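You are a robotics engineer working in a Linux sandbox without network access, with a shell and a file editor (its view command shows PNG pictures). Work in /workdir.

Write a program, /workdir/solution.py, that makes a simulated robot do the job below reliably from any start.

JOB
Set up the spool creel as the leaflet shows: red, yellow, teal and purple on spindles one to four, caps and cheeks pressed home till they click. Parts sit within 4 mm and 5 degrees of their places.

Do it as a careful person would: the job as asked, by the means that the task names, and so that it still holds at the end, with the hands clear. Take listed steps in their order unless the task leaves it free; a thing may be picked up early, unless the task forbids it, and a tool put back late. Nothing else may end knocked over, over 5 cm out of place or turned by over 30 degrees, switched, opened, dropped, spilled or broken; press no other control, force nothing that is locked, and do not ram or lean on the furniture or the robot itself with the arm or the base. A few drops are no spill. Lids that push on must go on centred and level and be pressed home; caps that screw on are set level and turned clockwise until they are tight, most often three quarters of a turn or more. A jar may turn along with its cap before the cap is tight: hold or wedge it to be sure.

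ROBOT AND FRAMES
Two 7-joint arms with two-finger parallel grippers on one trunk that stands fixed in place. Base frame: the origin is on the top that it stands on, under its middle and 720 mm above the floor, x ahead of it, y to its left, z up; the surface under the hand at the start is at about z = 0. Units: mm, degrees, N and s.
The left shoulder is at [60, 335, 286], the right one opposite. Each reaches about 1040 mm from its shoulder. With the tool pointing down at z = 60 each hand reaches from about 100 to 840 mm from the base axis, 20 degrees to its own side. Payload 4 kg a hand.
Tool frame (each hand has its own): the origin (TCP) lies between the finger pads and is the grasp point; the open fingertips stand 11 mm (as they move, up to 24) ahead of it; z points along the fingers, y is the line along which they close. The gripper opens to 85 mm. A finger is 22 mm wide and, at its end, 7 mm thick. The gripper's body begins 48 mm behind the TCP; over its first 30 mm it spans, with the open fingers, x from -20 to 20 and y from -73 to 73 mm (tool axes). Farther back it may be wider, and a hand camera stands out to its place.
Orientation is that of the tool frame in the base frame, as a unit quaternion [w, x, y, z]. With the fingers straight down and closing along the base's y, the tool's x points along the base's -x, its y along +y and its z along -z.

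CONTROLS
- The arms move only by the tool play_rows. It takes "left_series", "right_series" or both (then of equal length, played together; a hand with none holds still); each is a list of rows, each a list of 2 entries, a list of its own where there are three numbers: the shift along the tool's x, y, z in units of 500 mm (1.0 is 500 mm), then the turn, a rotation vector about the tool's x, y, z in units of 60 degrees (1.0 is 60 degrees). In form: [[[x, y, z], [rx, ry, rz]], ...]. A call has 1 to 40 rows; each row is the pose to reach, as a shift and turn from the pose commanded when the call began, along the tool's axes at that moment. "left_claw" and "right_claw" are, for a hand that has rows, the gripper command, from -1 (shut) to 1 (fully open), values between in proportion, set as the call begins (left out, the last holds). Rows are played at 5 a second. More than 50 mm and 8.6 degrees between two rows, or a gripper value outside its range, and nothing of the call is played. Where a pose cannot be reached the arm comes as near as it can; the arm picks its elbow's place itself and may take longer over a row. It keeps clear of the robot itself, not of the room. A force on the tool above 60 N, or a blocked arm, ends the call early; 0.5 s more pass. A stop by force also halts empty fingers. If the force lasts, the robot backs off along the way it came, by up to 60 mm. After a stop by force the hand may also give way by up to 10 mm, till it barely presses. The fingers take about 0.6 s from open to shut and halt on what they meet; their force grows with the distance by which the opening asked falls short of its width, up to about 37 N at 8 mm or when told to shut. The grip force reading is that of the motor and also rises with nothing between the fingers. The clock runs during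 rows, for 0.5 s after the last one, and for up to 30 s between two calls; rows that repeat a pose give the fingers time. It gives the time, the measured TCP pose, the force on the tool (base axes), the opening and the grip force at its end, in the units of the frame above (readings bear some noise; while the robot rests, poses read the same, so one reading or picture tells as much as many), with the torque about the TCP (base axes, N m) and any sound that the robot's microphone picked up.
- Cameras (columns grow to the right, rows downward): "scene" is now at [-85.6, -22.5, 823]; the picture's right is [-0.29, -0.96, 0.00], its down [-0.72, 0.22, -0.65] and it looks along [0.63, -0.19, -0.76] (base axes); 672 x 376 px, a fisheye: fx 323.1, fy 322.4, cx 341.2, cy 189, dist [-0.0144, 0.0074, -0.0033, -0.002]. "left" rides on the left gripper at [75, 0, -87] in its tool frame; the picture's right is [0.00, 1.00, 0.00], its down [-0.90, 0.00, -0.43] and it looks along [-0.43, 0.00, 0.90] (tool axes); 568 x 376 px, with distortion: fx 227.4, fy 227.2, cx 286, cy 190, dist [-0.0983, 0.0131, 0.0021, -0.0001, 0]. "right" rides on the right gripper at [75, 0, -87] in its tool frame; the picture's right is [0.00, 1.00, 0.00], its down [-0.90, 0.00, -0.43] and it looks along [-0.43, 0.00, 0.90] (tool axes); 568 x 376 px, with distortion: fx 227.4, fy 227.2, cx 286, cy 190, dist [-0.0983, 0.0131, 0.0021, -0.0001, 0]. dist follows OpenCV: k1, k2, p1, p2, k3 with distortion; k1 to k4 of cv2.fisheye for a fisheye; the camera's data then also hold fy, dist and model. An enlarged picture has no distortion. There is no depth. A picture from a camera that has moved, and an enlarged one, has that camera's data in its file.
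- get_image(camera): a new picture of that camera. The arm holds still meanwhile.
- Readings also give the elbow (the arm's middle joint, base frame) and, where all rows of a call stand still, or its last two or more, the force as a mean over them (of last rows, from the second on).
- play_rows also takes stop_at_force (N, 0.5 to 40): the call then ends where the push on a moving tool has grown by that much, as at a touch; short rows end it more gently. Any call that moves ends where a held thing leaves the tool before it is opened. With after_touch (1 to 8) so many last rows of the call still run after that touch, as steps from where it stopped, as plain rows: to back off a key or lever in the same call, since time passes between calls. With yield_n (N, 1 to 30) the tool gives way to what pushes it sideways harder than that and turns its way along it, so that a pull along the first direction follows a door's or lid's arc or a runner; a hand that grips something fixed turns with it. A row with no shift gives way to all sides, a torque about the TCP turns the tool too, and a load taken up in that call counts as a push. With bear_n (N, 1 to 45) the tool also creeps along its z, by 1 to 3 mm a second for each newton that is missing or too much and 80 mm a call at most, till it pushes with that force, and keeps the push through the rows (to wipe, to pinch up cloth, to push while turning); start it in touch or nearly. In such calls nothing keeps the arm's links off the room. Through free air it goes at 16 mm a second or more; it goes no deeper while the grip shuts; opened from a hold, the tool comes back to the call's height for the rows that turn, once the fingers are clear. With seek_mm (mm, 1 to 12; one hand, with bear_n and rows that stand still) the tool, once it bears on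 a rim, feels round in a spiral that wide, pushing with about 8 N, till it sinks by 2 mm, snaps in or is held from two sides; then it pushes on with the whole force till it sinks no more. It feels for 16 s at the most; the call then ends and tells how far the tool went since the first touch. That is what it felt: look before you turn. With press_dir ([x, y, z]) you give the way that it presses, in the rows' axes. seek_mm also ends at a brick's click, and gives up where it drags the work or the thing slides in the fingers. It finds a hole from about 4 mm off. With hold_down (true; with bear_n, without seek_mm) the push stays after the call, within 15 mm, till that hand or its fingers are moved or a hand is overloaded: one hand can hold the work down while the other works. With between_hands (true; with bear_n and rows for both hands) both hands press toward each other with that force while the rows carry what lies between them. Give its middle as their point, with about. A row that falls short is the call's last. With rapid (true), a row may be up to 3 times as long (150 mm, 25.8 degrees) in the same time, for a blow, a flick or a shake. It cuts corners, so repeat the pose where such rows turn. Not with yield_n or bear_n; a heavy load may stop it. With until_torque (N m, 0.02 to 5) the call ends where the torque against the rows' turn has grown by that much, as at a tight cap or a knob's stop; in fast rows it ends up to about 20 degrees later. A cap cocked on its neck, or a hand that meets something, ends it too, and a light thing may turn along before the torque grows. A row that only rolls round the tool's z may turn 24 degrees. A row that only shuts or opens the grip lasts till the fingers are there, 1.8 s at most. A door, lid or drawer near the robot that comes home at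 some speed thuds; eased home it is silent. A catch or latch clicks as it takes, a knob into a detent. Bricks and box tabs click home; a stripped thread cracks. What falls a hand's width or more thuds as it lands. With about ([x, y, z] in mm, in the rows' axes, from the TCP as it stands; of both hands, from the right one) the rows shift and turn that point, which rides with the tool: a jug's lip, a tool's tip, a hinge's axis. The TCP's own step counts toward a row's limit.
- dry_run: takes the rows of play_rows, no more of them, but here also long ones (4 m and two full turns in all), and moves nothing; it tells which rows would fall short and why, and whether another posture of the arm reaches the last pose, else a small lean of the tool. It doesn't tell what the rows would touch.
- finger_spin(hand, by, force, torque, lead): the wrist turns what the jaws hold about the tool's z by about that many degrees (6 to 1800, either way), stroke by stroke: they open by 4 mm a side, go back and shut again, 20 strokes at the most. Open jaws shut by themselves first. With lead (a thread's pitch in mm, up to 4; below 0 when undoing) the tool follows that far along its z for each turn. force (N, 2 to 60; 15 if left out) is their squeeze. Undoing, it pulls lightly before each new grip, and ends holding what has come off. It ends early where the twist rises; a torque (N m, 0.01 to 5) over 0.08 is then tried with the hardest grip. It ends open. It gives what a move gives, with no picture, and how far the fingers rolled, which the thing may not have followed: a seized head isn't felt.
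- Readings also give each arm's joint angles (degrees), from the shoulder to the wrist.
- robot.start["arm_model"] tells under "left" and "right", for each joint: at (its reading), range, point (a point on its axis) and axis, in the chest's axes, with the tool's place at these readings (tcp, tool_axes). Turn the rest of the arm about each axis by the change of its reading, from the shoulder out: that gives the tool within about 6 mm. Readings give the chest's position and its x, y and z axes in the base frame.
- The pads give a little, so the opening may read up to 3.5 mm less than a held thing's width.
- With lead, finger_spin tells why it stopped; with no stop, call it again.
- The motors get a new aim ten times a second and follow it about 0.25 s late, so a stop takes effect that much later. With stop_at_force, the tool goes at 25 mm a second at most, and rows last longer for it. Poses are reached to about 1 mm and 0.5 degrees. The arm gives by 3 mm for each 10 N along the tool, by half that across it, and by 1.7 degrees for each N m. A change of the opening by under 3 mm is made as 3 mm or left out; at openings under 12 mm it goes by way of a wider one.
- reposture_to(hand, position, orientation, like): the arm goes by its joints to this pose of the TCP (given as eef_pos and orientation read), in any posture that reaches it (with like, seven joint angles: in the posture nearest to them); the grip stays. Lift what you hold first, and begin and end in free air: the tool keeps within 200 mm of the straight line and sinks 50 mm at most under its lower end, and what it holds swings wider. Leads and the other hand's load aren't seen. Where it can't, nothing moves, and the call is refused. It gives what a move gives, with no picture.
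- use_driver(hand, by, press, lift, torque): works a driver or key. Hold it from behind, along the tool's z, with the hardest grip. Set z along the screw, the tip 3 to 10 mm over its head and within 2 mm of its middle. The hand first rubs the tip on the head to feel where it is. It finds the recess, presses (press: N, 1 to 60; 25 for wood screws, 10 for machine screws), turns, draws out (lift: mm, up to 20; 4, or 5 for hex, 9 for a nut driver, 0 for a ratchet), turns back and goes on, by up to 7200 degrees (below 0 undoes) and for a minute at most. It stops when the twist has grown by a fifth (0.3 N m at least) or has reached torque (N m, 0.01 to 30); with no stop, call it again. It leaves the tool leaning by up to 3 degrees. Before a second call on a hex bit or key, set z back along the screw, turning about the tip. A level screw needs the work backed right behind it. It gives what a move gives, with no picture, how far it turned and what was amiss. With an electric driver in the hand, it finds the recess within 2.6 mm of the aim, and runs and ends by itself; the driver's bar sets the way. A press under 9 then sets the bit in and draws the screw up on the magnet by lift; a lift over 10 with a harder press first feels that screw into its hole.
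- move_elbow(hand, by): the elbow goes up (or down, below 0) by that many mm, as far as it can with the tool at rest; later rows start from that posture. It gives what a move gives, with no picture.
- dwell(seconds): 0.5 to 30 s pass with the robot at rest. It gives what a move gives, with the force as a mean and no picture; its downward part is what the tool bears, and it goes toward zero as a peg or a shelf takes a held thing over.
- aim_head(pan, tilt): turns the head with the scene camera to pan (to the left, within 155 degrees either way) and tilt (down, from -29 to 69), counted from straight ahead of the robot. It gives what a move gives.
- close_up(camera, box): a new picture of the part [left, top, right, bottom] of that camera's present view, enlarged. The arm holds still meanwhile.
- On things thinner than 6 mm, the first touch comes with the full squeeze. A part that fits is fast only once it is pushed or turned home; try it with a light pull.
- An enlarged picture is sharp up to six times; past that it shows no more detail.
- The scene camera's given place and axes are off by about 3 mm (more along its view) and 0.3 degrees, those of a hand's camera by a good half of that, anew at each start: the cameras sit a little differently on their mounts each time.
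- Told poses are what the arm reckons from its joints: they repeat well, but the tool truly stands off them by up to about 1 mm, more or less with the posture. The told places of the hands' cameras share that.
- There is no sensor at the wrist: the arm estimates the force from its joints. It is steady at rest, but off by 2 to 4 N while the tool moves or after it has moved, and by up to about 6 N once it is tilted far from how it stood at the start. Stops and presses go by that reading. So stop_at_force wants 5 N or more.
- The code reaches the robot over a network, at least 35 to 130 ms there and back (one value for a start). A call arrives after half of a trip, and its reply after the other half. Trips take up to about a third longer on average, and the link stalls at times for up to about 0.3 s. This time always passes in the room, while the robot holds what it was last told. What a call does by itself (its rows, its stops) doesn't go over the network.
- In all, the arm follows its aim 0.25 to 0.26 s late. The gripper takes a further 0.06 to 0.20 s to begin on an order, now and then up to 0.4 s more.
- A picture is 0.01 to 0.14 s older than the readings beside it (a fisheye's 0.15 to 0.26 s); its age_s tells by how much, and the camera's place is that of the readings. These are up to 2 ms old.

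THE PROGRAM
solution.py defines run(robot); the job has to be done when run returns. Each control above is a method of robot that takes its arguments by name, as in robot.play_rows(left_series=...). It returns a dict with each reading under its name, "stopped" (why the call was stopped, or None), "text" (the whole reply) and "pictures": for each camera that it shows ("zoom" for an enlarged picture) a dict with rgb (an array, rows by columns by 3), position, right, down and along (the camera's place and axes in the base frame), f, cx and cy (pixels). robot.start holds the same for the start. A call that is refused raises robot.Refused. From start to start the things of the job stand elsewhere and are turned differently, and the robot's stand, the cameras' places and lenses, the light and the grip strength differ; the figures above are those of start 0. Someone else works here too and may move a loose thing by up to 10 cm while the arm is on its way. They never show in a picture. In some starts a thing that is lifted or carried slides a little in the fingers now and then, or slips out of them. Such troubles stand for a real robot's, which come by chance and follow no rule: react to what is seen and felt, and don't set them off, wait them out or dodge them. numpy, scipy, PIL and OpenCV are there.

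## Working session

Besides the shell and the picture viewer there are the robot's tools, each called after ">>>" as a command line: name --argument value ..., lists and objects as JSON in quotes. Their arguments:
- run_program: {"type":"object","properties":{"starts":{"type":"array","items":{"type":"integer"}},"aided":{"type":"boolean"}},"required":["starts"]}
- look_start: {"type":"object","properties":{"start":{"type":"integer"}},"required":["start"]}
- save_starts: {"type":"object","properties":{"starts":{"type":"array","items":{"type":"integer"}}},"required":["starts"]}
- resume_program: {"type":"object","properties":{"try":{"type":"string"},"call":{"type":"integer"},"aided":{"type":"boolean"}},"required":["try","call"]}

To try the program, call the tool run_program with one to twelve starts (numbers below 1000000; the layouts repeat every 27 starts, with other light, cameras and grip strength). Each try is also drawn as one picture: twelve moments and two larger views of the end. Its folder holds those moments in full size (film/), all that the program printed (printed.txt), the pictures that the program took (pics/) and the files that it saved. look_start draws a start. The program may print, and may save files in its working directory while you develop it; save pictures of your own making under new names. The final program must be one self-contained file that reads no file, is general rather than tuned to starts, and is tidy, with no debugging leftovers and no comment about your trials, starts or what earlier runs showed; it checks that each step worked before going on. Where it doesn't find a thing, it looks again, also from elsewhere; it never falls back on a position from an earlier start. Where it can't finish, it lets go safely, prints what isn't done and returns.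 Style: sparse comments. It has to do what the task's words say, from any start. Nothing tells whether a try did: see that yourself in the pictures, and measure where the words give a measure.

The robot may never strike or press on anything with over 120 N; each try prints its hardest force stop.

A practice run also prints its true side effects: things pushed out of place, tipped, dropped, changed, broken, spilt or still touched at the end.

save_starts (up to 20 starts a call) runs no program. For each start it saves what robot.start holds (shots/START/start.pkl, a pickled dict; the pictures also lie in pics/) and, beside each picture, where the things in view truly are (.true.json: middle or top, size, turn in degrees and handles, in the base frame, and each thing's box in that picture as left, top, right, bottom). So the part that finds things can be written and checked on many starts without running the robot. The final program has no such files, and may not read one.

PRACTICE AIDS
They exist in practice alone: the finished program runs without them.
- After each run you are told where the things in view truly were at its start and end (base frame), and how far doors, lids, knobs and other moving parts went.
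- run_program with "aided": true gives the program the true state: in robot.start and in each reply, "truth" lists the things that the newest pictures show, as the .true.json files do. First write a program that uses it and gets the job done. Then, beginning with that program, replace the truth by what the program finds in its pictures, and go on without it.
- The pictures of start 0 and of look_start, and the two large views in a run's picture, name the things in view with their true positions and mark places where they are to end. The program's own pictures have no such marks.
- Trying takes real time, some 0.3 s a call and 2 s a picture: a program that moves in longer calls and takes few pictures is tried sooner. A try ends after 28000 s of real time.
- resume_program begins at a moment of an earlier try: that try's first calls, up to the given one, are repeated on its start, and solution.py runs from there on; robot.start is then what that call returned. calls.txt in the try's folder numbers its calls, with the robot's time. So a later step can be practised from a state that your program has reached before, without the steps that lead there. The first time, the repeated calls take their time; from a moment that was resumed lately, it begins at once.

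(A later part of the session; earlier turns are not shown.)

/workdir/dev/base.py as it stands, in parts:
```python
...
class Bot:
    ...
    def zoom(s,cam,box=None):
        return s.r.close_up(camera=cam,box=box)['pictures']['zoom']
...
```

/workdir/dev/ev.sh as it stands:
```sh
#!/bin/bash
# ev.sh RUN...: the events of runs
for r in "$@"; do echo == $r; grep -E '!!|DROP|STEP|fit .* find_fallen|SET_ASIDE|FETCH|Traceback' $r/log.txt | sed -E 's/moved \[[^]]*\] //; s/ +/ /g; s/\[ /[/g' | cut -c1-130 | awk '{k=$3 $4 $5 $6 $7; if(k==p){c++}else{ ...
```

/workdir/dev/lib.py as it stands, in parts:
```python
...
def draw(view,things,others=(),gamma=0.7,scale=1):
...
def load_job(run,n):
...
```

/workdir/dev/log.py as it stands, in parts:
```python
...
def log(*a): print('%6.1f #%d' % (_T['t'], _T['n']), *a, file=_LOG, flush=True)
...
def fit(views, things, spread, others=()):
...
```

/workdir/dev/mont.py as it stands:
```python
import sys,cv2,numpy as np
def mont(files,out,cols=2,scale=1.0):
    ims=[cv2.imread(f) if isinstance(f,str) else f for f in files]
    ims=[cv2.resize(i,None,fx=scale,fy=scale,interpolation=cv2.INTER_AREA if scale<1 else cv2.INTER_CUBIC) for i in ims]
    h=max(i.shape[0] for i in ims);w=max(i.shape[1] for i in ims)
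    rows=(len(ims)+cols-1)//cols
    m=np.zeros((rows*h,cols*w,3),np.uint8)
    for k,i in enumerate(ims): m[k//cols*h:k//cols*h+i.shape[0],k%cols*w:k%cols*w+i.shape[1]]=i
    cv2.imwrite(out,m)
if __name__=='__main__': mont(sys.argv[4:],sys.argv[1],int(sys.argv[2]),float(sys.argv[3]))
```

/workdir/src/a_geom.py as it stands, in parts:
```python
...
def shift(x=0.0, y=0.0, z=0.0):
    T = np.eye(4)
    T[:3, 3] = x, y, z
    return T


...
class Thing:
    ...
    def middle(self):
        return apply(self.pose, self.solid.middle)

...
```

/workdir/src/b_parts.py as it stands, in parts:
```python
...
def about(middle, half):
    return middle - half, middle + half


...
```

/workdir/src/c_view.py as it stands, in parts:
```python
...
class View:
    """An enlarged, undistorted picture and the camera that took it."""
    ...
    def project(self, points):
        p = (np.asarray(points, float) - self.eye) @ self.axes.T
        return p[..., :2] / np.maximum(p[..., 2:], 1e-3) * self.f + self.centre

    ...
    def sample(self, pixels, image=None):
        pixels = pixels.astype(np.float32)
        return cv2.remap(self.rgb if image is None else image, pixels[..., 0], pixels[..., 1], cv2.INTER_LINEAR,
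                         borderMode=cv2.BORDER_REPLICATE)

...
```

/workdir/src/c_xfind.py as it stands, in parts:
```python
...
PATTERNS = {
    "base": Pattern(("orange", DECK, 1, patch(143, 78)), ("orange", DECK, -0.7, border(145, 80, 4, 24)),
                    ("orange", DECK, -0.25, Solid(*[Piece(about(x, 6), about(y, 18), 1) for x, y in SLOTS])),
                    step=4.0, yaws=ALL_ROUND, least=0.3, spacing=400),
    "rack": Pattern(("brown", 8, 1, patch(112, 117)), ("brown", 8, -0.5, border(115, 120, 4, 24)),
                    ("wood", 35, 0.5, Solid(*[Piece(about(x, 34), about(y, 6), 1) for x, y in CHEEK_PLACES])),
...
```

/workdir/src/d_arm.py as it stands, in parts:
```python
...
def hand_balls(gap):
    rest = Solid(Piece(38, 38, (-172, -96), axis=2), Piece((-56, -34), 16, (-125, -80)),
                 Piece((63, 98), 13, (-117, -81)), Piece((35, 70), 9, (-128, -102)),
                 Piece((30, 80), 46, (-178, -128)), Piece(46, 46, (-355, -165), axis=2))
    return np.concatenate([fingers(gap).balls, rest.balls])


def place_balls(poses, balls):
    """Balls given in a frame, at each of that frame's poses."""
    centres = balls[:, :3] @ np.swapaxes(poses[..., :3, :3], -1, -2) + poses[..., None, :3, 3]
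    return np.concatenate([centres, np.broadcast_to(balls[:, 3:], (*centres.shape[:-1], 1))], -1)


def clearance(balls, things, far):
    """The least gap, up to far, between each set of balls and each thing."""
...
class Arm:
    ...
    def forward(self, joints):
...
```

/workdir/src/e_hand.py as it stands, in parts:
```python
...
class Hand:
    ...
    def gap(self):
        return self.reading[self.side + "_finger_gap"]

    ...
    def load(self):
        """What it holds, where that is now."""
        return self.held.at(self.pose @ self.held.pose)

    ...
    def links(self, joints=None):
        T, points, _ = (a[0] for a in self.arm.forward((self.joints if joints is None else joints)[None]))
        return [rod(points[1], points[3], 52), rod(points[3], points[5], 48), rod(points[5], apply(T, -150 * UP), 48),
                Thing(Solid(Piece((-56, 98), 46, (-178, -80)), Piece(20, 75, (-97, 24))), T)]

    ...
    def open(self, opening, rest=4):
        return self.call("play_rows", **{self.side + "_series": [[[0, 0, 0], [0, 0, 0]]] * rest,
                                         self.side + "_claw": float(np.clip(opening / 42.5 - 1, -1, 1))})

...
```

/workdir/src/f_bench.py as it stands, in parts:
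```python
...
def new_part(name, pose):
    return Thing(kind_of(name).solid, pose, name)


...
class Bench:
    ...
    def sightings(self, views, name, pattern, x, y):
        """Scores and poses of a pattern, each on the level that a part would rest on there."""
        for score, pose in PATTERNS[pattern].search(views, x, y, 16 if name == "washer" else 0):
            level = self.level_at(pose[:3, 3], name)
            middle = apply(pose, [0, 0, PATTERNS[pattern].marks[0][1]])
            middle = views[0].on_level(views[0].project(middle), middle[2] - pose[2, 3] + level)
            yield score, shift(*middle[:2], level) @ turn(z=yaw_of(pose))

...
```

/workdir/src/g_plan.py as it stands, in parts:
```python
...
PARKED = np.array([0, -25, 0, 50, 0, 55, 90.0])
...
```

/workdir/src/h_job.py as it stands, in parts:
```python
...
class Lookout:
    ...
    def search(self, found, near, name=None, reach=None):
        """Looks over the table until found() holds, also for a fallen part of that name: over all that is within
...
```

```bash
cd /workdir; N=12 dev/ev.sh runs/029_* | cut -c1-120; for r in runs/029_*; do echo -n "$(grep -c "snap" $r/log.txt)/$(grep -c "'pop\| pop" $r/log.txt) "; done; ls runs/029_start61/film
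```

```text
== runs/029_start54
== runs/029_start55
 310.9 #152 STEP yellow spool 
 330.3 #162 !! fetch Lost the yellow spool slipped out of the fingers
 343.3 #167 fit 56 find_fallen yellow spool share 0.92 at [254.35 59.75 0.3 ] 0.0 err 
 343.3 #167 FETCH yellow spool left 
 545.9 #295 STEP cap 
 569.9 #302 !! fetch Refusal reposture_to was refused: it found no way there; nothing moved
 569.9 #302 FETCH cap right 
 572.0 #303 !! fetch Refusal reposture_to was refused: it found no way there; nothing moved
 572.0 #303 FETCH cap right 
 583.0 #311 !! fetch Hiccup the arm falls short
 583.0 #311 FETCH cap right 
 605.0 #323 !! aim Lost the cap slipped out of the fingers
== runs/029_start56
 348.1 #166 STEP teal spool 
 379.5 #179 !! fetch Lost the teal spool slipped out of the fingers
 396.9 #186 fit 62 find_fallen teal spool share 0.91 at [149.02 94.36 -0.62] 0.0 err 
 396.9 #186 FETCH teal spool right 
== runs/029_start57
 498.7 #223 STEP cap 
 508.8 #228 !! fetch Lost the cap is gone
 528.1 #235 fit 106 find_fallen cap share 0.93 at [586.57 418.54 -0.89] 0.0 err 
 528.1 #235 FETCH cap left 
 669.2 #332 STEP cap 
 688.7 #341 !! fetch Lost the cap doesn't show clearly
 708.7 #349 fit 148 find_fallen cap share 0.81 at [418.1 322.02 -0. ] 0.0 err 
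 708.7 #349 FETCH cap left 
== runs/029_start58
 277.2 #127 STEP red spool 
 300.5 #139 !! aim Lost the red spool slipped out of the fingers
 312.6 #143 fit 48 find_fallen red spool share 0.85 at [125.92 175.99 23.88] -107.3 err 
 312.6 #143 FETCH red spool left 
 411.1 #191 STEP teal spool 
 428.0 #201 !! fetch Lost the teal spool slipped out of the fingers
 439.1 #206 fit 69 find_fallen teal spool share 0.99 at [382.57 -15.68 23.85] -98.1 err 
 439.1 #206 FETCH teal spool left 
 495.6 #230 STEP purple spool 
 518.4 #242 !! aim Lost the purple spool slipped out of the fingers
 530.6 #247 fit 85 find_fallen purple spool share 0.96 at [462.35 -86.52 24.03] -115.8 err 
 530.6 #247 FETCH purple spool right 
== runs/029_start59
 256.5 #120 STEP red spool 
 273.2 #127 !! fetch Lost the red spool doesn't show clearly
 291.5 #135 fit 53 find_fallen red spool share 0.87 at [239.27 383.59 0.69] 0.0 err 
 291.5 #135 FETCH red spool right 
 428.1 #203 STEP purple spool 
 442.9 #212 !! fetch Hiccup the arm falls short
 442.9 #212 FETCH purple spool right 
 442.9 #212 !! fetch Awkward the arm finds no free way
 442.9 #212 FETCH purple spool right 
 452.7 #218 !! fetch Hiccup the arm falls short
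 452.7 #218 FETCH purple spool right 
 807.6 #418 STEP cheek 
== runs/029_start60
 558.0 #284 STEP cap 
 564.6 #288 !! fetch Lost the cap is gone
 576.1 #292 fit 99 find_fallen cap share 0.85 at [453.95 310.36 -1.7 ] 0.0 err 
 576.1 #292 FETCH cap left 
== runs/029_start61
 579.5 #314 STEP cap 
 594.5 #319 fit 100 find_fallen cap share 0.65 at [498.44 73.65 11.83] -178.3 err 
 594.5 #319 FETCH cap right 
 601.0 #323 !! fetch Lost the cap doesn't show clearly
 723.6 #379 !! find_fallen Hiccup no camera gets a view of that place
 824.3 #424 FETCH cap left 
 871.5 #455 STEP cheek 
 976.9 #520 !! insert Awkward the cheek doesn't find its way in
 978.9 #521 SET_ASIDE left 
1018.0 #533 fit 168 find_fallen cheek share 0.76 at [237.88 159.45 14.32] -0.9 err 
1018.0 #533 FETCH cheek right 
== runs/029_start62
== runs/029_start63
 287.6 #131 STEP red spool 
 308.6 #142 !! fetch Lost the red spool slipped out of the fingers
 319.2 #146 fit 51 find_fallen red spool share 0.94 at [167.67 79.62 23.74] 119.3 err 
 319.2 #146 FETCH red spool left 
 518.1 #246 STEP cap 
 536.4 #256 !! fetch Lost the cap slipped out of the fingers
 552.2 #263 fit 102 find_fallen cap share 0.92 at [231.73 196.96 18.51] -105.7 err 
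 552.2 #263 FETCH cap left 
 605.6 #295 STEP cap 
 635.5 #309 !! aim Lost the cap slipped out of the fingers
 647.8 #314 fit 128 find_fallen cap share 0.85 at [410.29 250.13 6.3 ] 0.0 err 
 647.8 #314 FETCH cap left 
== runs/029_start64
 487.6 #227 STEP cap 
 506.3 #236 !! fetch Lost the cap doesn't come with the fingers
 528.2 #244 fit 96 find_fallen cap share 0.87 at [142.48 116.86 0.24] 0.0 err 
 528.2 #244 FETCH cap right 
== runs/029_start65
 434.6 #217 STEP cap 
 452.5 #226 !! fetch Lost the cap doesn't show clearly
 473.8 #234 fit 104 find_fallen cap share 0.78 at [305.31 252.68 -0.66] 0.0 err 
 473.8 #234 FETCH cap right 
 504.6 #247 !! aim Lost the cap slipped out of the fingers
 528.1 #256 fit 137 find_fallen cap share 0.85 at [76.12 154.8 -1.06] 0.0 err 
 528.1 #256 FETCH cap right 
 648.5 #325 STEP cap 
 662.6 #332 !! fetch Lost the cap is gone
 682.2 #340 fit 175 find_fallen cap share 0.87 at [169.19 174.39 9.48] -116.8 err 
 682.2 #340 FETCH cap right 
 715.4 #353 SET_ASIDE right 
6/0 6/0 6/0 6/0 6/0 6/0 6/0 6/0 6/0 6/0 6/0 6/0 00_0s.png
01_36s.png
02_81s.png
03_142s.png
04_210s.png
05_303s.png
06_423s.png
07_589s.png
08_770s.png
09_949s.png
10_1111s.png
11_1285s.png
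```

View /workdir/runs/029_start58/film.png

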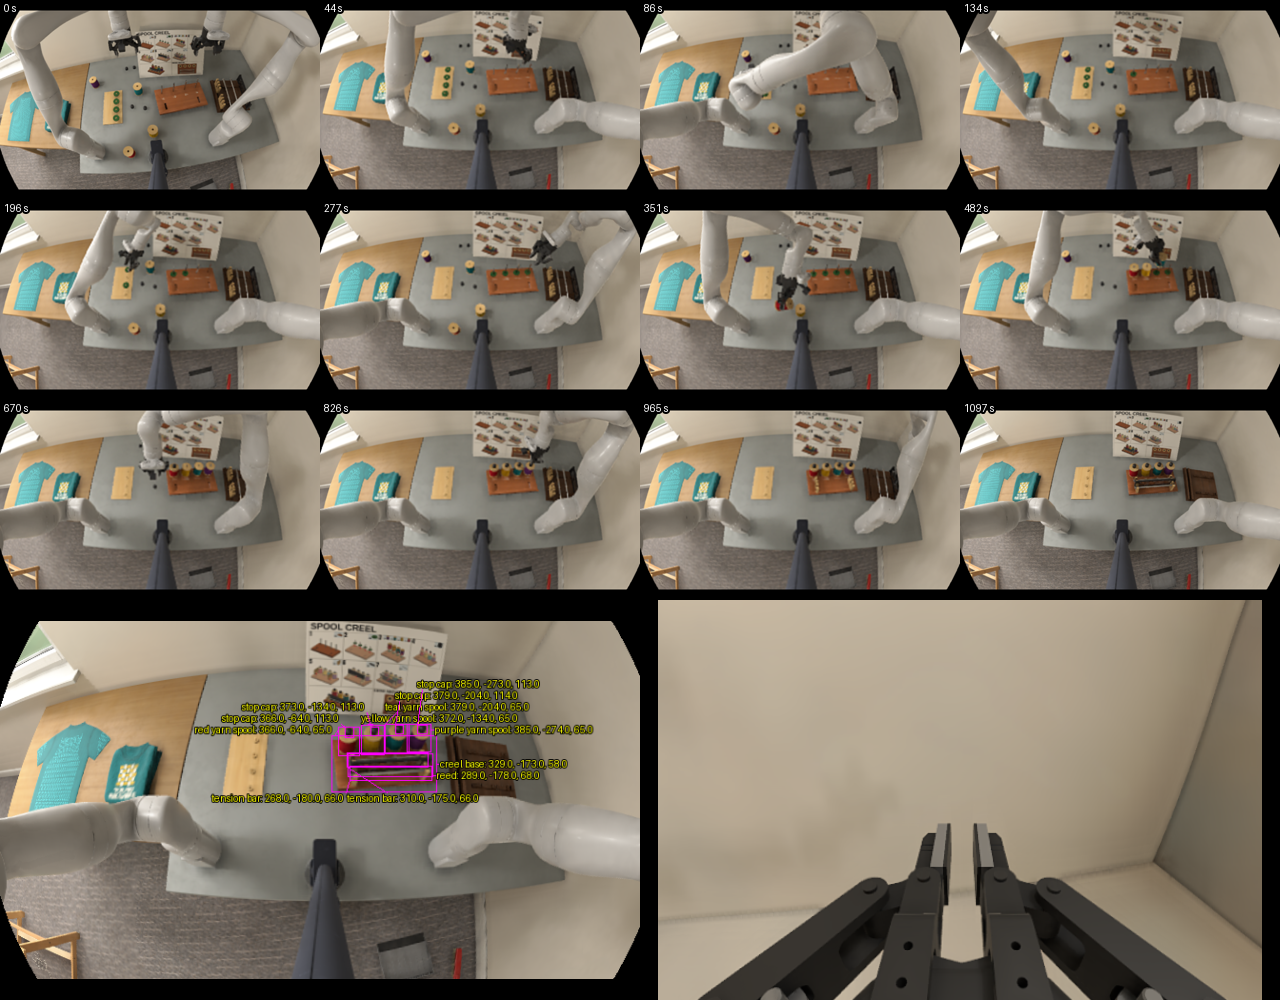

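```bash
cd /workdir && for s in 55 59 65; do N=40 dev/ev.sh runs/029_start$s | tail -n +13 | cut -c1-120; done; cat > /tmp/lg.sh <<'E'
#!/bin/bash
awk -v a="$2" -v b="${3:-zzzz}" '$0~a{p=1} p&&$0~b{exit} p' /workdir/runs/$1/log.txt | sed -E "s/ +/ /g; s/\[ /[/g; s/stop_at_force/saf/; s/ \{\}//; s/^ ?[0-9.]+ //; s/F \[[^]]*\] gap.*[0-9] //" | cut -c1-${W:-190}
E
chmod +x /tmp/lg.sh; /tmp/lg.sh 029_start55 '#295 STEP' '#316'; /tmp/lg.sh 029_start59 '#203 STEP' '#224'
```

```text
 605.0 #323 !! aim Lost the cap slipped out of the fingers
 630.3 #332 fit 123 find_fallen cap share 0.86 at [59.79 237.01 0.64] 0.0 err 
 630.3 #332 FETCH cap right 
 649.8 #342 !! fetch Hiccup the arm falls short
 649.8 #342 FETCH cap right 
 657.2 #348 !! fetch Hiccup the arm falls short
 657.2 #348 FETCH cap right 
 661.3 #350 !! fetch Refusal reposture_to was refused: it found no way there; nothing moved
 661.3 #350 FETCH cap right 
 807.6 #418 STEP cheek 
 827.5 #428 SET_ASIDE right 
 842.7 #433 !! take Hiccup the cheek had to be laid another way
 842.7 #433 FETCH cheek left 
 891.2 #459 !! press Refusal reposture_to was refused: it found no way there; nothing moved
 715.4 #353 SET_ASIDE right 
 738.5 #359 !! take Hiccup the cap had to be laid another way
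 738.5 #359 FETCH cap left 
#295 STEP cap 
#295 TAKE cap 
#295 pick 0.5s (np.float64(20.8), 'right', [81.0, 38.0, -0.0, 81.0, -10.0, 52.0, -136.0], 'spin', 120, 'tilt', 12, 'w', 21)
#295 FETCH cap right 
#296 repo l swing 0 [529.5 -28.7 608.4] q [37 8 0 63 0 59 26] 
#297 repo l swing 0 [320.2 329. 1006. ] q [0 -25 0 50 0 55 90] 
#298 repo r swing 0 [494.3 -155.1 841.2] q [18 -10 -2 58 -3 54 34] 
#299 repo r swing 0 [496.9 75.6 623.2] q [40 6 -2 65 -3 54 -24] 
#299 REFUSED reposture_to it found no way there; nothing moved
#300 repo r swing 0 [339.9 238. 385.8] q [62 22 1 74 -7 53 -79] 
#300 REFUSED reposture_to it found no way there; nothing moved
#301 repo r swing 0 [226.6 265.8 271.6] q [71 30 0 78 -9 52 -107] 
#301 REFUSED reposture_to it found no way there; nothing moved
#302 repo r swing 0 [167.8 263.5 217.2] q [76 34 0 80 -9 52 -121] 
#302 REFUSED reposture_to it found no way there; nothing moved
#302 !! fetch Refusal reposture_to was refused: it found no way there; nothing moved
#302 RECOVER 
#302 TAKE cap 
#302 pick 0.6s (np.float64(21.0), 'right', [79.0, 43.0, -0.0, 70.0, -13.0, 67.0, -88.0], 'spin', 165, 'tilt', 12, 'w', 21)
#302 FETCH cap right 
#303 repo r travel 0 [138.7 260.5 230.2] q [77 37 0 70 -10 66 -106] 
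#303 REFUSED reposture_to it found no way there; nothing moved
#303 !! fetch Refusal reposture_to was refused: it found no way there; nothing moved
#303 RECOVER 
#303 TAKE cap 
#303 pick 0.5s (np.float64(21.7), 'right', [52.0, 55.0, -60.0, 70.0, 36.0, 73.0, -121.0], 'spin', 165, 'tilt', 12, 'w', 21)
#303 FETCH cap right 
#304 repo r travel 0 [137.6 260.2 403.1] q [78 36 1 40 -10 96 -112] 
#305 repo r travel 0 [160.9 246.4 413.3] q [57 40 -31 38 -5 98 -127] 
#306 repo r travel 0 [112.6 236. 185.7] q [52 52 -56 71 31 72 -118] 
#307 repo r travel 0 [112.6 244.6 175. ] q [54 53 -56 70 32 72 -118] 
#308 play r fetch 1 {'right_claw': -0.2} [112.7 244.6 174.9] q [54 53 -56 70 32 72 -118] 
#309 take_stock 0.1s cap0.70@173,151,0 cap0.75@109,254,0
#310 fit 94 fetch* cap share 0.93 moved [0.28 0.06 0.08 -0. 0. -0. ] at [109.78 254.22 0.07] -0.0 err 
#311 play r approach 9 {'saf': 10} [112.7 245.4 175. ] q [54 53 -55 70 32 72 -118] 
#311 !! fetch Hiccup the arm falls short
#311 RECOVER 
#311 TAKE cap 
#311 pick 0.5s (np.float64(22.3), 'right', [83.0, 44.0, 30.0, 84.0, -61.0, 71.0, -61.0], 'spin', 150, 'tilt', 35, 'w', 21)
#311 FETCH cap right 
#312 repo r travel 0 [65.7 168.6 156.5] q [69 45 -12 75 -15 76 -91] 
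#313 repo r travel 0 [121.2 252.7 163.2] q [82 44 27 84 -59 69 -62] 
#314 play r fetch 1 {'right_claw': -0.2} [121.2 252.7 163.2] q [82 44 27 84 -59 69 -62] 
#315 take_stock 0.1s cap0.71@109,254,0 cap0.70@173,151,0
#203 STEP purple spool 
#203 TAKE purple spool 
#203 pick 0.3s (np.float64(8.0), 'right', [71.0, 41.0, -0.0, 72.0, -27.0, 71.0, 103.0], 'spin', -15, 'tilt', 25, 'w', 51.5)
#203 FETCH purple spool right 
#204 repo l swing 0 [538.9 -5.7 602.5] q [38 7 3 65 0 58 73] 
#205 repo l swing 0 [319.7 328.7 1005.4] q [1 -25 0 50 1 55 89] 
#206 repo r swing 0 [492.1 -156.8 832.2] q [17 -9 0 56 -6 58 93] 
#207 repo r swing 0 [494.8 60.1 615.4] q [35 8 -1 61 -14 63 97] 
#208 repo r swing 0 [113.6 241.2 198.1] q [71 41 -1 72 -26 70 103] 
#209 play r fetch 1 {'right_claw': 0.52} [113.6 241.3 198. ] q [71 41 -1 72 -26 70 103] 
#210 take_stock 0.2s pur0.69@111,242,0 cap0.53@156,161,0 cap0.66@178,70,0 cap0.79@292,137,0 cap0.59@304,66,0
#211 fit 72 fetch* purple spool share 0.94 moved [-0.09 -0.05 -0.78 -0. -0. 0. ] at [111.24 242.34 -0.94] 0.0 err 
#212 play r approach 8 {'saf': 10} [113.6 241.3 198. ] q [71 41 -1 72 -26 70 103] 
#212 !! fetch Hiccup the arm falls short
#212 RECOVER 
#212 TAKE purple spool 
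#212 pick 0.3s (np.float64(9.2), 'right', [79.0, 38.0, -0.0, 74.0, -13.0, 65.0, -104.0], 'spin', 150, 'tilt', 12, 'w', 51.5)
#212 FETCH purple spool right 
#212 !! fetch Awkward the arm finds no free way
#212 RECOVER 
#212 TAKE purple spool 
#212 pick 0.4s (np.float64(9.4), 'right', [50.0, 48.0, -45.0, 72.0, 7.0, 67.0, 80.0], 'spin', -15, 'tilt', 25, 'w', 51.5)
#212 FETCH purple spool right 
#213 repo r travel 0 [204.8 -42.1 365.8] q [77 21 9 77 6 110 96] 
#214 repo r travel 0 [112.2 235.5 204.8] q [50 48 -45 72 8 67 80] 
#215 play r fetch 1 {'right_claw': 0.52} [112.1 235.3 204.8] q [50 48 -45 72 8 67 80] 
#216 take_stock 0.1s pur0.74@111,242,0 cap0.57@156,161,0 cap0.66@178,70,0 cap0.79@292,137,0 cap0.59@304,66,0
#217 fit 73 fetch* purple spool share 0.87 moved [-0.18 0.07 -0.72 0. -0. 0. ] at [111.7 242.33 -0.84] 0.0 err 
#218 play r approach 9 {'saf': 10} [113.9 242.1 199.6] q [50 49 -45 70 8 67 80] 
#218 !! fetch Hiccup the arm falls short
#218 RECOVER 
#218 TAKE purple spool 
#218 pick 0.4s (np.float64(9.5), 'right', [50.0, 39.0, -60.0, 99.0, 61.0, 49.0, -60.0], 'spin', -105, 'tilt', 25, 'w', 51.5)
#218 FETCH purple spool right 
#219 repo r travel 0 [167.9 174.3 454.4] q [36 26 -57 61 8 85 66] 
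#220 repo r travel 0 [107.7 218.7 409.5] q [52 23 -57 74 32 71 -33] 
#221 repo r travel 0 [110.1 229.7 204.8] q [52 37 -57 99 59 48 -59] 
#222 play r fetch 1 {'right_claw': 0.52} [110.2 229.8 205.2] q [52 37 -57 99 59 48 -59] 
#223 take_stock 0.1s pur0.86@112,242,0 cap0.59@157,161,0 cap0.66@178,70,0 cap0.79@292,137,0 cap0.59@304,66,0
```

```bash
cd /workdir && cat > /tmp/t.py <<'E'
from lib import *
import re
job=load_job('029_start55',295); H={h.side[0]:h for h in job.hands}; b=job.bench
rows=[]
for f in sorted(glob.glob('runs/02[5-9]*/log.txt')):
    L=open(f).read().split('\n')
    for i,l in enumerate(L):
        m=re.search(r'#(\d+) +(repo|play) ([lr]) (\w+).* q \[([^]]*)\].*gap ([\d.]+)',l)
        if m: rows.append((f[5:16],m[1],m[3],m[4],np.array(m[5].split(),float),float(m[6]),'short' if 'falls short' in L[i+1] else 'REF' if 'Refusal' in L[min(i+2,len(L)-1)] else ''))
print(len(rows))
out=[]
for side in 'lr':
    h=H[side]; o=H['r' if side=='l' else 'l']; R=[r for r in rows if r[2]==side]; q=np.array([r[4] for r in R]); T,pts,_=h.arm.forward(q)
    # distance of the tool's axis (from -355 to 0) to the other post's axis and shoulder
    zs=np.arange(-350,1,10.); ax=T[:,None,:3,3]+T[:,None,:3,2]*zs[:,None]
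    for who,hh in (('other',o),('own',h)):
        s=hh.arm.shoulder; d=np.linalg.norm(ax-np.c_[np.full(ax.size//3,s[0]),np.full(ax.size//3,s[1]),np.clip(ax[...,2].ravel(),0,s[2])].reshape(ax.shape),axis=2)
        g=clearance(place_balls(T,hand_balls(40)),[b.posts[job.hands.index(hh)]]+(hh.links(PARKED)[:1] if who=='other' else []),100)
        for r,dd,gg,t in zip(R,d,g,T):
            if gg.min()<32 or r[6] and gg.min()<60: out.append((who,gg.min(),gg.round(),dd.min().round(),zs[dd.argmin()],t[:3,3].round(),*r[:4],r[6]))
for o in sorted(out,key=lambda o:(o[0],o[1])): print(o[0],*o[2:])
print([ (r[:4],r[4],r[6]) for r in rows if r[6]])
E
dev/py /tmp/t.py | cut -c1-2500 | head -70
```

```text
12284
other [11. -2.] 126.0 0.0 [ 165. -261.  167.] 029_start55 245 l swing 
other [14.  0.] 158.0 0.0 [ 207. -273.  145.] 027_start28 364 l press 
other [17.  2.] 121.0 0.0 [173. 374. 206.] 028_start29 211 r travel 
other [12.  2.] 127.0 0.0 [ 142. -232.  167.] 026_start32 115 l swing 
other [19.  2.] 122.0 0.0 [175. 369. 205.] 029_start56 211 r travel 
other [8. 2.] 99.0 0.0 [107. 242. 177.] 029_start55 307 r travel 
other [8. 2.] 99.0 0.0 [107. 242. 177.] 029_start55 308 r fetch 
other [14.  3.] 158.0 0.0 [ 208. -275.  156.] 027_start28 363 l approach 
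other [21.  3.] 126.0 0.0 [178. 374. 206.] 029_start56 212 r fetch 
other [21.  4.] 126.0 0.0 [178. 374. 206.] 027_start29 291 r travel 
other [21.  4.] 126.0 0.0 [178. 374. 206.] 027_start29 292 r fetch 
other [15.  4.] 118.0 0.0 [171. 368. 199.] 028_start29 212 r fetch 
other [9. 4.] 113.0 0.0 [164. 374. 195.] 029_start56 220 r fetch 
other [20.  5.] 124.0 0.0 [176. 375. 110.] 028_start29 215 r approach 
other [15.  5.] 132.0 0.0 [ 148. -232.  166.] 029_start59 464 l travel 
other [20.  6.] 121.0 0.0 [175. 368. 201.] 027_start29 300 r fetch 
other [9. 6.] 111.0 0.0 [163. 369.  69.] 027_start29 299 r fetch 
other [11.  7.] 116.0 0.0 [167. 375.  67.] 027_start29 297 r approach 
other [11.  7.] 116.0 0.0 [167. 375.  67.] 027_start29 298 r fetch 
other [15.  8.] 128.0 0.0 [ 147. -237.   97.] 029_start59 453 l settle 
other [21.  8.] 166.0 -120.0 [ 217. -275.  160.] 027_start28 362 l travel 
other [20.  8.] 109.0 0.0 [169. 324. 165.] 027_start38 109 r swing 
other [20.  8.] 109.0 0.0 [169. 324. 165.] 027_start38 110 r fetch 
other [14.  9.] 101.0 0.0 [109. 242. 103.] 029_start59 225 r approach 
other [18.  9.] 130.0 0.0 [187. 355.  59.] 029_start60 225 r approach 
other [17.  9.] 124.0 0.0 [ 87. 209. 201.] 028_start39 210 r swing 
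other [17.  9.] 124.0 0.0 [ 87. 209. 201.] 028_start39 211 r fetch 
other [16.  9.] 104.0 0.0 [114. 241. 173.] 029_start55 311 r approach short
other [24.  9.] 111.0 0.0 [171. 322. 157.] 028_start38 114 r fetch 
other [25.  9.] 114.0 0.0 [174. 320. 154.] 028_start38 122 r fetch 
other [ 9. 21.] 123.0 0.0 [180. 355.  41.] 029_start60 229 r fetch 
other [21. 10.] 138.0 0.0 [ 177. -257.  161.] 025_start28 61 l travel 
other [27. 10.] 173.0 -140.0 [ 224. -274.  145.] 027_start28 366 l press 
other [27. 10.] 173.0 -140.0 [ 224. -274.  145.] 027_start28 367 l press 
other [16. 10.] 126.0 0.0 [ 96. 209. 196.] 029_start63 133 r swing 
other [16. 10.] 126.0 0.0 [ 96. 209. 196.] 029_start63 134 r fetch 
other [22. 10.] 137.0 0.0 [161. 237. 102.] 029_start60 154 r approach 
other [14. 10.] 101.0 0.0 [112. 243. 200.] 029_start59 208 r swing 
other [14. 10.] 101.0 0.0 [112. 243. 200.] 029_start59 209 r fetch 
other [14. 10.] 101.0 0.0 [112. 243. 200.] 029_start59 212 r approach short
other [22. 10.] 109.0 0.0 [109. 233. 201.] 029_start59 214 r travel 
other [22. 10.] 109.0 0.0 [109. 233. 201.] 029_start59 215 r fetch 
other [28. 11.] 173.0 -150.0 [ 222. -267.  139.] 027_start28 365 l press 
other [24. 11.] 123.0 0.0 [108. 217. 196.] 028_start40 259 r fetch 
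other [23. 11.] 121.0 0.0 [109. 219. 205.] 028_start40 250 r travel 
other [23. 11.] 121.0 0.0 [109. 219. 205.] 028_start40 251 r fetch 
other [24. 11.] 112.0 0.0 [172. 323. 162.] 028_start38 113 r swing 
other [15. 11.] 115.0 0.0 [170. 365.  96.] 029_start56 215 r approach 
other [14. 12.] 117.0 0.0 [170. 371.  66.] 028_start29 217 r approach 
other [12. 14.] 115.0 0.0 [168. 370. 156.] 028_start29 220 r fetch 
other [15. 12.] 127.0 0.0 [133. 227.  55.] 029_start62 240 r approach 
other [23. 12.] 141.0 0.0 [ 157. -228.  156.] 029_start59 470 l rise 
other [12. 12.] 113.0 0.0 [166. 369.  71.] 028_start29 219 r fetch 
other [12. 30.] 104.0 0.0 [107. 237.  59.] 029_start59 227 r approach 
other [12. 30.] 104.0 0.0 [107. 237.  59.] 029_start59 228 r fetch 
other [12. 98.] 95.0 0.0 [154. 312.  27.] 028_start39 309 r fetch 
other [12. 12.] 101.0 0.0 [116. 245. 202.] 029_start59 218 r approach short
other [13. 38.] 96.0 0.0 [155. 317. 164.] 028_start39 303 r swing 
other [13. 38.] 96.0 0.0 [155. 317. 164.] 028_start39 304 r fetch 
other [23. 13.] 141.0 0.0 [ 155. -226.  152.] 026_start32 121 l rise 
other [13. 19.] 101.0 0.0 [108. 240.  70.] 029_start59 229 r fetch 
other [16. 13.] 130.0 0.0 [188. 353. 169.] 029_start60 221 r travel 
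other [16. 13.] 130.0 0.0 [188. 353. 169.] 029_start60 222 r fetch 
other [22. 14.] 130.0 0.0 [ 91. 204. 103.] 028_start39 241 r approach 
other [20. 14.] 121.0 0.0 [175. 365.  96.] 027_start29 295 r approach 
other [14. 98.] 97.0 0.0 [156. 316.  29.] 028_start39 308 r approach 
other [14. 44.] 97.0 0.0 [156. 315. 174.] 028_start39 311 r fetch 
other [14. 24.] 127.0 0.0 [138. 230.  30.] 029_start62 242 r approach 
other [14. 24.] 127.0 0.0 [138. 230.  30.] 029_start62 243 r fetch 
```

```bash
cd /workdir && /tmp/lg.sh 029_start57 '#223 STEP' '#229'; /tmp/lg.sh 029_start60 '#284 STEP' '#289'; /tmp/lg.sh 029_start65 '#325 STEP' '#333';  /tmp/lg.sh 029_start61 '#314 STEP' '#426' | grep -v -E '^#[0-9]+ (repo|play)' | grep -v ranked | cut -c1-120 | uniq -f1 | head -50; grep -m1 take_stock runs/029_start61/log.txt; ls runs/029_start57/pics | grep -E '^22'; ls runs/029_start60/pics | grep -E '^28'
```

```text
#223 STEP cap 
#223 TAKE cap 
#223 pick 0.5s (np.float64(10.4), 'left', [-10.0, 37.0, 0.0, 80.0, 0.0, 63.0, 115.0], 'spin', 75, 'tilt', 0, 'w', 21)
#223 FETCH cap left 
#224 repo l travel 0 [385.6 -13.1 359.8] q [46 20 11 73 -16 86 85] 
#225 repo l travel 0 [587.6 421. 365.9] q [-10 32 0 52 0 96 115] 
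#226 repo l travel 0 [587.6 422.4 165.9] q [-11 38 -1 80 1 63 115] 
#227 play l fetch 1 {'left_claw': -0.2} [587.6 422.3 165.8] q [-11 38 -1 80 1 63 115] 
#228 take_stock 0.1s cap0.55@360,604,0 cap0.72@369,368,0 cap0.64@337,299,0
#228 !! fetch Lost the cap is gone
#228 RECOVER 
#228 HUNT cap
#284 STEP cap 
#284 TAKE cap 
#284 pick 0.6s (np.float64(12.0), 'left', [-30.0, 27.0, -45.0, 109.0, 23.0, 54.0, 64.0], 'spin', 90, 'tilt', 0, 'w', 21)
#284 FETCH cap left 
#285 repo l travel 0 [425.2 195.9 196.7] q [3 22 -23 104 10 59 97] 
#286 repo l travel 0 [445.3 309.3 170.4] q [-30 27 -46 109 24 54 63] 
#287 play l fetch 1 {'left_claw': -0.2} [445.3 309.2 170.2] q [-30 27 -46 109 24 54 63] 
#288 take_stock 0.1s cap0.59@123,107,0
#288 !! fetch Lost the cap is gone
#288 RECOVER 
#288 HUNT cap
#325 STEP cap 
#325 TAKE cap 
#325 pick 0.5s (np.float64(10.6), 'right', [67.0, 34.0, -30.0, 92.0, 19.0, 60.0, 47.0], 'spin', -30, 'tilt', 0, 'w', 21)
#325 FETCH cap right 
#326 repo l swing 0 [488. 71.1 554. ] q [31 -6 0 87 0 49 111] 
#327 repo l swing 0 [319.5 329.1 1005.3] q [0 -25 0 50 0 55 90] 
#328 repo r swing 0 [482.8 -145.8 815.1] q [17 -10 -8 60 5 56 79] 
#329 repo r swing 0 [464.8 59.8 580.6] q [28 5 -22 71 11 58 68] 
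#330 repo r swing 0 [90.3 145.7 169.6] q [67 34 -30 92 19 60 47] 
#331 play r fetch 1 {'right_claw': -0.2} [90.2 146.1 169.8] q [67 34 -30 92 19 60 47] 
#332 take_stock 0.1s cap0.77@185,203,0
#332 !! fetch Lost the cap is gone
#332 RECOVER 
#332 HUNT cap
#314 STEP cap 
#316 take_stock 0.1s 
#316 FIND_FALLEN right cap 
#319 fit 100 find_fallen cap share 0.65 moved [0. 0. 0. 0.01 -0. 0. ] at [498.44 73.65 11.83] -178.3 err 
#319 TAKE cap 
#319 pick 0.1s (np.float64(31.7), 'right', [45.0, 40.0, -30.0, 104.0, 83.0, 59.0, -127.0], 'spin', 0, 'tilt', 45, 'w', 2
#319 FETCH cap right 
#323 fit 101 fetch* cap share 0.60 moved [0.08 0.43 0.28 0.42 0. 0. ] at [498.16 73.23 11.76] -2.5 err 
#323 fit 102 fetch* cap share 0.56 moved [0. 0.09 0.27 0.11 0. 0. ] at [498.17 73.56 11.83] -2.4 err 
#323 fit 103 fetch* cap share 0.00 moved [0. 0. 0. -0. 0. -0.] at [498.45 73.65 11.83] -177.9 err 
#323 fit 104 <genexpr> cap share 0.60 moved [0.08 0.43 0.28 0.42 0. 0. ] at [498.16 73.23 11.76] -2.5 err 
#323 !! fetch Lost the cap doesn't show clearly
#323 RECOVER 
#323 HUNT cap
#329 FIND_FALLEN left cap 
#334 FIND_FALLEN right cap 
#345 FIND_FALLEN left cap 
#357 FIND_FALLEN right cap 
#364 FIND_FALLEN left cap 
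#369 FIND_FALLEN right cap 
#376 take_stock 0.1s 
#376 FIND_FALLEN right cap 
#379 !! find_fallen Hiccup no camera gets a view of that place
#379 RECOVER 
#381 take_stock 0.1s 
#381 FIND_FALLEN right cap 
#386 take_stock 0.2s 
#386 FIND_FALLEN left cap 
#391 take_stock 0.0s 
#391 FIND_FALLEN right cap 
#398 take_stock 0.0s 
#398 FIND_FALLEN right cap 
#403 take_stock 0.0s 
#403 FIND_FALLEN right cap 
#408 take_stock 0.1s 
#408 FIND_FALLEN right cap 
#424 take_stock 0.1s cap0.81@216,485,0
#424 TAKE cap 
#424 pick 0.7s (np.float64(18.8), 'left', [-45.0, 10.0, 0.0, 127.0, -0.0, 55.0, -0.0], 'spin', -135, 'tilt', 12, 'w', 21
#424 FETCH cap left 
  19.5 #9 take_stock 2.4s yel0.94@92,203,0 red0.82@402,134,0 tea0.84@499,198,0 pur0.82@375,207,0 was0.90@255,326,16 was0.89@309,324,16 was0.88@364,323,16 was0.88@200,327,16 cap0.82@232,201,0 cap0.81@276,140,0 cap0.59@245,396,7
225_zoom.json
225_zoom.png
226_zoom.json
226_zoom.png
227_zoom.json
227_zoom.png
288_zoom.json
288_zoom.png
```

```bash
cd /workdir && W=170 dev/lg.sh 029_start61 '#455 STEP' '#535' | grep -v -E 'repo|ranked|settle' | awk 'NR<22 || NR>34' | cut -c1-160
```

```text
#455 STEP cheek 
#455 STUDY rack
#460 fit 150 fitted rack share 0.87 moved [-5.04 2.03 -0.25 0.02 0.01 0.67] at [274.59 -395.44 -0.25] 16.7 err 
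#460 TAKE cheek 
#460 pick 0.1s (np.float64(5.2), 'left', [73.0, 56.0, 0.0, 37.0, -12.0, 87.0, -90.0], 'spin', 180, 'tilt', 12, 'w', 12)
#460 FETCH cheek left 
#465 play l fetch 1 {'left_claw': -0.41} [185.2 -323.1 205.2] F [1.2 -1. 0. ] gap 25.1 0.1 
#466 fit 151 fetch* cheek share 0.83 moved [-0.71 -0.08 -0.63 0.08 -0.1 0.08] at [184.41 -323.36 18.87] 16.8 err 
#466 fit 152 fetch* cheek share 0.83 moved [-0.49 -0.06 -0.02 0.09 -0.01 0.07] at [184.62 -323.28 19.48] 16.7 err 
#467 play l approach 8 {'saf': 10} [186.6 -323. 115.1] F [1.1 0.4 2.2] gap 25.1 0.1 
#468 fit 153 fetch* cheek share 0.81 moved [-0.29 0.1 -0.7 0.26 -0.09 -0.16] at [184.31 -323.27 18.78] 16.6 err 
#468 fit 154 fetch* cheek share 0.81 moved [-0.06 -0.06 -0.04 0.1 -0. -0.05] at [184.57 -323.35 19.44] 16.7 err 
#469 play l approach 6 {'saf': 10} [185.8 -322.4 72.2] F [0.6 -1. 1.9] gap 25.1 0.0 
#470 play l fetch 2 {'left_claw': -1.0} [185.8 -322.4 72.2] F [0.8 -1.1 0.7] gap 11.9 41.8 
#471 play l fetch 2 {'saf': 20} [186.1 -323.7 87.9] F [1. -0.9 -0.5] gap 11.9 42.1 
#472 play l fetch 7 [186.3 -322.3 204.9] F [0.8 -0.4 -1.1] gap 11.9 41.7 
#472 AIM left 
#474 fit 155 check_load* cheek share 0.72 moved [0.06 -0.43 0.58 -0.61 -0.26 0.69] at [189.28 -19.03 150.67] -164.7 err 
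#474 fit 156 check_load* cheek share 0.56 moved [0.02 -0.12 0.1 0.04 -0. 0.08] at [189.4 -19.32 150.2 ] -165.3 err 
#474 fit 157 check_load* cheek share 0.70 moved [0.92 -1.4 4.56 -0.53 0.9 -0.88] at [188.21 -18.3 154.66] -166.2 err 
#474 fit 158 <genexpr> cheek share 0.73 moved [-0.09 -0.05 0.03 -0.01 0.05 -0.07] at [188.29 -18.24 154.69] -166.3 err 
#500 play l insert 2 [225.8 17.1 96.8] F [-1. -3.4 -2.2] gap 11.9 42.2 
#504 play l insert 11 {'saf': 8} [222.9 13.8 92.2] F [2.4 0.9 2.1] gap 11.9 42.3 STOP
#505 play l insert 2 [221.9 13.3 96.5] F [4.5 1.9 -0.5] gap 11.9 41.7 
#509 play l insert 11 {'saf': 8} [226.9 16.1 92.5] F [-1.5 -1.9 0.9] gap 11.9 41.8 STOP
#510 play l insert 2 [227.1 17.5 97.1] F [-0.1 -5.2 -3. ] gap 11.9 41.9 
#514 play l insert 11 {'saf': 8} [222.7 15.7 92.5] F [2. -0.4 1.9] gap 11.9 42.1 STOP
#515 play l insert 2 [222.4 15.8 97.4] F [0.1 -1. -0.6] gap 11.9 42.1 
#519 play l insert 11 {'saf': 8} [226.4 14.5 92.2] F [0.2 0.2 1.6] gap 11.9 41.9 STOP
#520 play l insert 2 [226.6 14.7 97.4] F [0.1 -0.5 -0.7] gap 11.9 41.7 
#520 !! insert Awkward the cheek doesn't find its way in
#520 RECOVER 
#521 play l rise 7 [226.5 15.2 203.6] F [1.7 -0.8 -1.5] gap 11.9 41.7 
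#521 SET_ASIDE left 
#523 play l approach 10 {'saf': 10} [241.1 159.8 95.6] F [0.3 -0.6 -0.1] gap 11.9 41.6 
#524 play l set_aside 10 {'saf': 7} [241.5 159.7 81.2] F [0.2 -0.2 1.9] gap 11.9 41.8 STOP
#525 play l let_go 3 {'left_claw': -0.55} [241.5 159.7 81.2] F [-0.3 -0.9 1.6] gap 19.1 0.0 
#526 play l rise 6 [241.9 159.4 163.9] F [-0.2 -1.9 -0.6] gap 19.1 0.1 
#526 HUNT cheek
#531 FIND_FALLEN right cheek 
#533 fit 168 find_fallen cheek share 0.76 moved [0.02 -0.18 -0.01 0. 0. 0.03] at [237.88 159.45 14.32] -0.9 err 
#533 TAKE cheek 
#533 pick 0.1s (np.float64(2.0), 'right', [63.0, 37.0, -0.0, 74.0, -11.0, 74.0, 119.0], 'spin', 0, 'tilt', 12, 'w', 12)
#533 FETCH cheek right 
```

```bash
cd /workdir && W=170 dev/lg.sh 029_start61 '#474 fit 158' '#492' | grep -v -E 'repo|ranked' | cut -c1-160; ls runs/029_start57/pics | tr '\n' ' ' | cut -c1-600; dev/py dev/mont.py pics/m.png 3 0.8 runs/029_start61/fits/{100,155,158,160}.jpg runs/029_start60/pics/288_zoom.png runs/029_start61/fits/153.jpg
```

```text
000_left.json 000_left.png 000_right.json 000_right.png 000_scene.json 000_scene.png 009_scene.json 009_scene.png 010_zoom.json 010_zoom.png 011_zoom.json 011_zoom.png 012_zoom.json 012_zoom.png 016_zoom.json 016_zoom.png 019_zoom.json 019_zoom.png 022_zoom.json 022_zoom.png 024_zoom.json 024_zoom.png 031_zoom.json 031_zoom.png 035_zoom.json 035_zoom.png 038_zoom.json 038_zoom.png 040_zoom.json 040_zoom.png 047_zoom.json 047_zoom.png 053_zoom.json 053_zoom.png 054_zoom.json 054_zoom.png 056_zoom.json 056_zoom.png 069_zoom.json 069_zoom.png 070_zoom.json 070_zoom.png 071_zoom.json 071_zoom.png 
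```

View /workdir/pics/m.png

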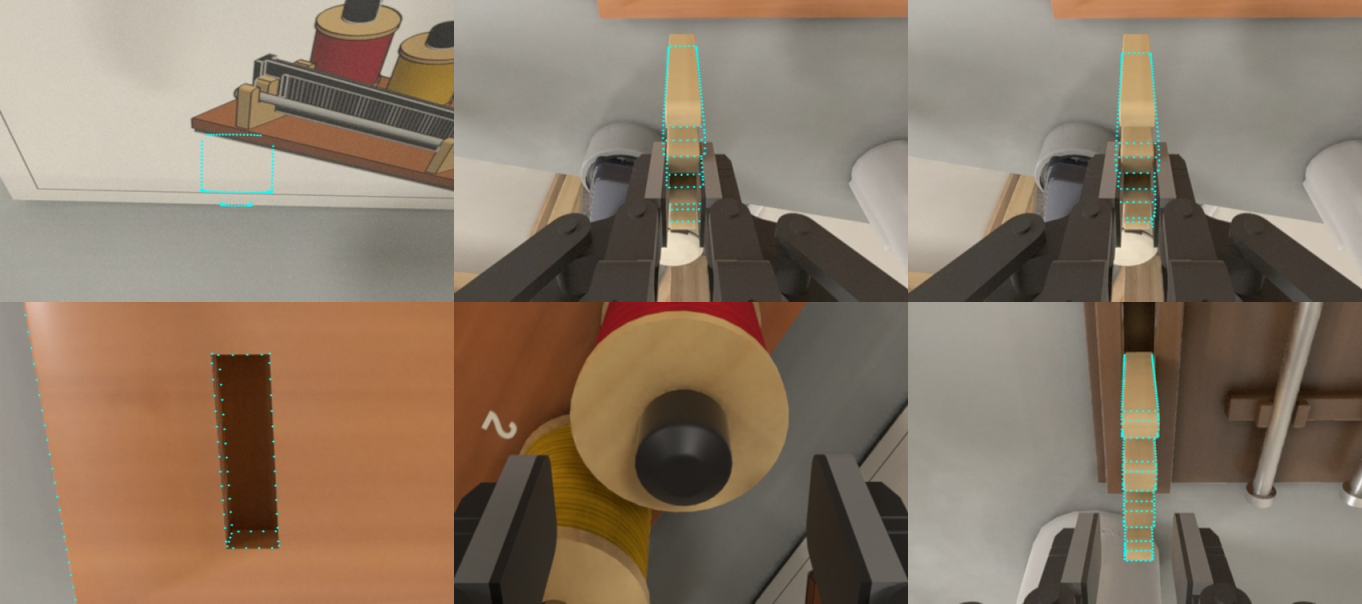

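```bash
cd /workdir && cat > /tmp/t.py <<'E'
from lib import *
ims=[]
for run,n,tcp,cap in (('029_start57',223,(587.6,422.3,165.8),(586,420)),('029_start60',284,(445.3,309.2,170.2),(455,310)),('029_start65',325,(90.2,146.1,169.8),(86,149))):
    job=load_job(run,n); b=job.bench
    for f in sorted(glob.glob(f'runs/{run}/pics/*zoom.json')):
        d=json.load(open(f))
        if abs(np.linalg.norm(np.array(d['position'])-tcp)-115)<4 and d['position'][2]>220:
            d['rgb']=cv2.imread(f[:-4]+'png')[...,::-1]; v=View(d); print(run,f[-13:],d['f'],[p.middle.round() for p in b.loose])
            area=about(cap[0],130),about(cap[1],130)
            P0=PATTERNS['cap']; P0.least=.2
            print([(round(s,2),p[:2,3].round()) for s,p in b.sightings([v],'cap','cap',*area)][:4], v.sample(v.project([[[*cap,15]]]),v.tone))
            print(fit([v],new_part('cap',shift(*cap)),(6,6,.3,0,0,0))[1])
            ims.append(draw(v,[new_part('cap',shift(*cap))],gamma=1)); break
cv2.imwrite('pics/m.png',np.hstack(ims))
E
dev/py /tmp/t.py
```

```text
029_start57 269_zoom.json 279.5 [array([360., 604.,  10.]), array([370., 369.,  10.]), array([338., 300.,  10.]), array([587., 423.,  10.])]
[(np.float32(0.83), array([586., 414.])), (np.float32(0.51), array([654., 492.])), (np.float32(0.5), array([680., 550.])), (np.float32(0.49), array([566., 514.]))] [[[ 0.01  0.03 -0.64]]]
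0.90625
029_start60 329_zoom.json 352.9 [array([124., 107.,  10.]), array([454., 311.,  10.])]
[(np.float32(0.8), array([455., 304.])), (np.float32(0.58), array([529., 430.])), (np.float32(0.46), array([402., 426.])), (np.float32(0.44), array([404., 393.]))] [[[ 0.02  0.03 -0.59]]]
0.88125
029_start65 376_zoom.json 272.7 [array([186., 202.,  10.]), array([ 91., 151.,  10.])]
[(np.float32(0.81), array([180., 199.])), (np.float32(0.64), array([162., 163.])), (np.float32(0.58), array([216., 155.])), (np.float32(0.54), array([138.,  41.]))] [[[ 0.01 -0.02 -0.  ]]]
0.0125
```

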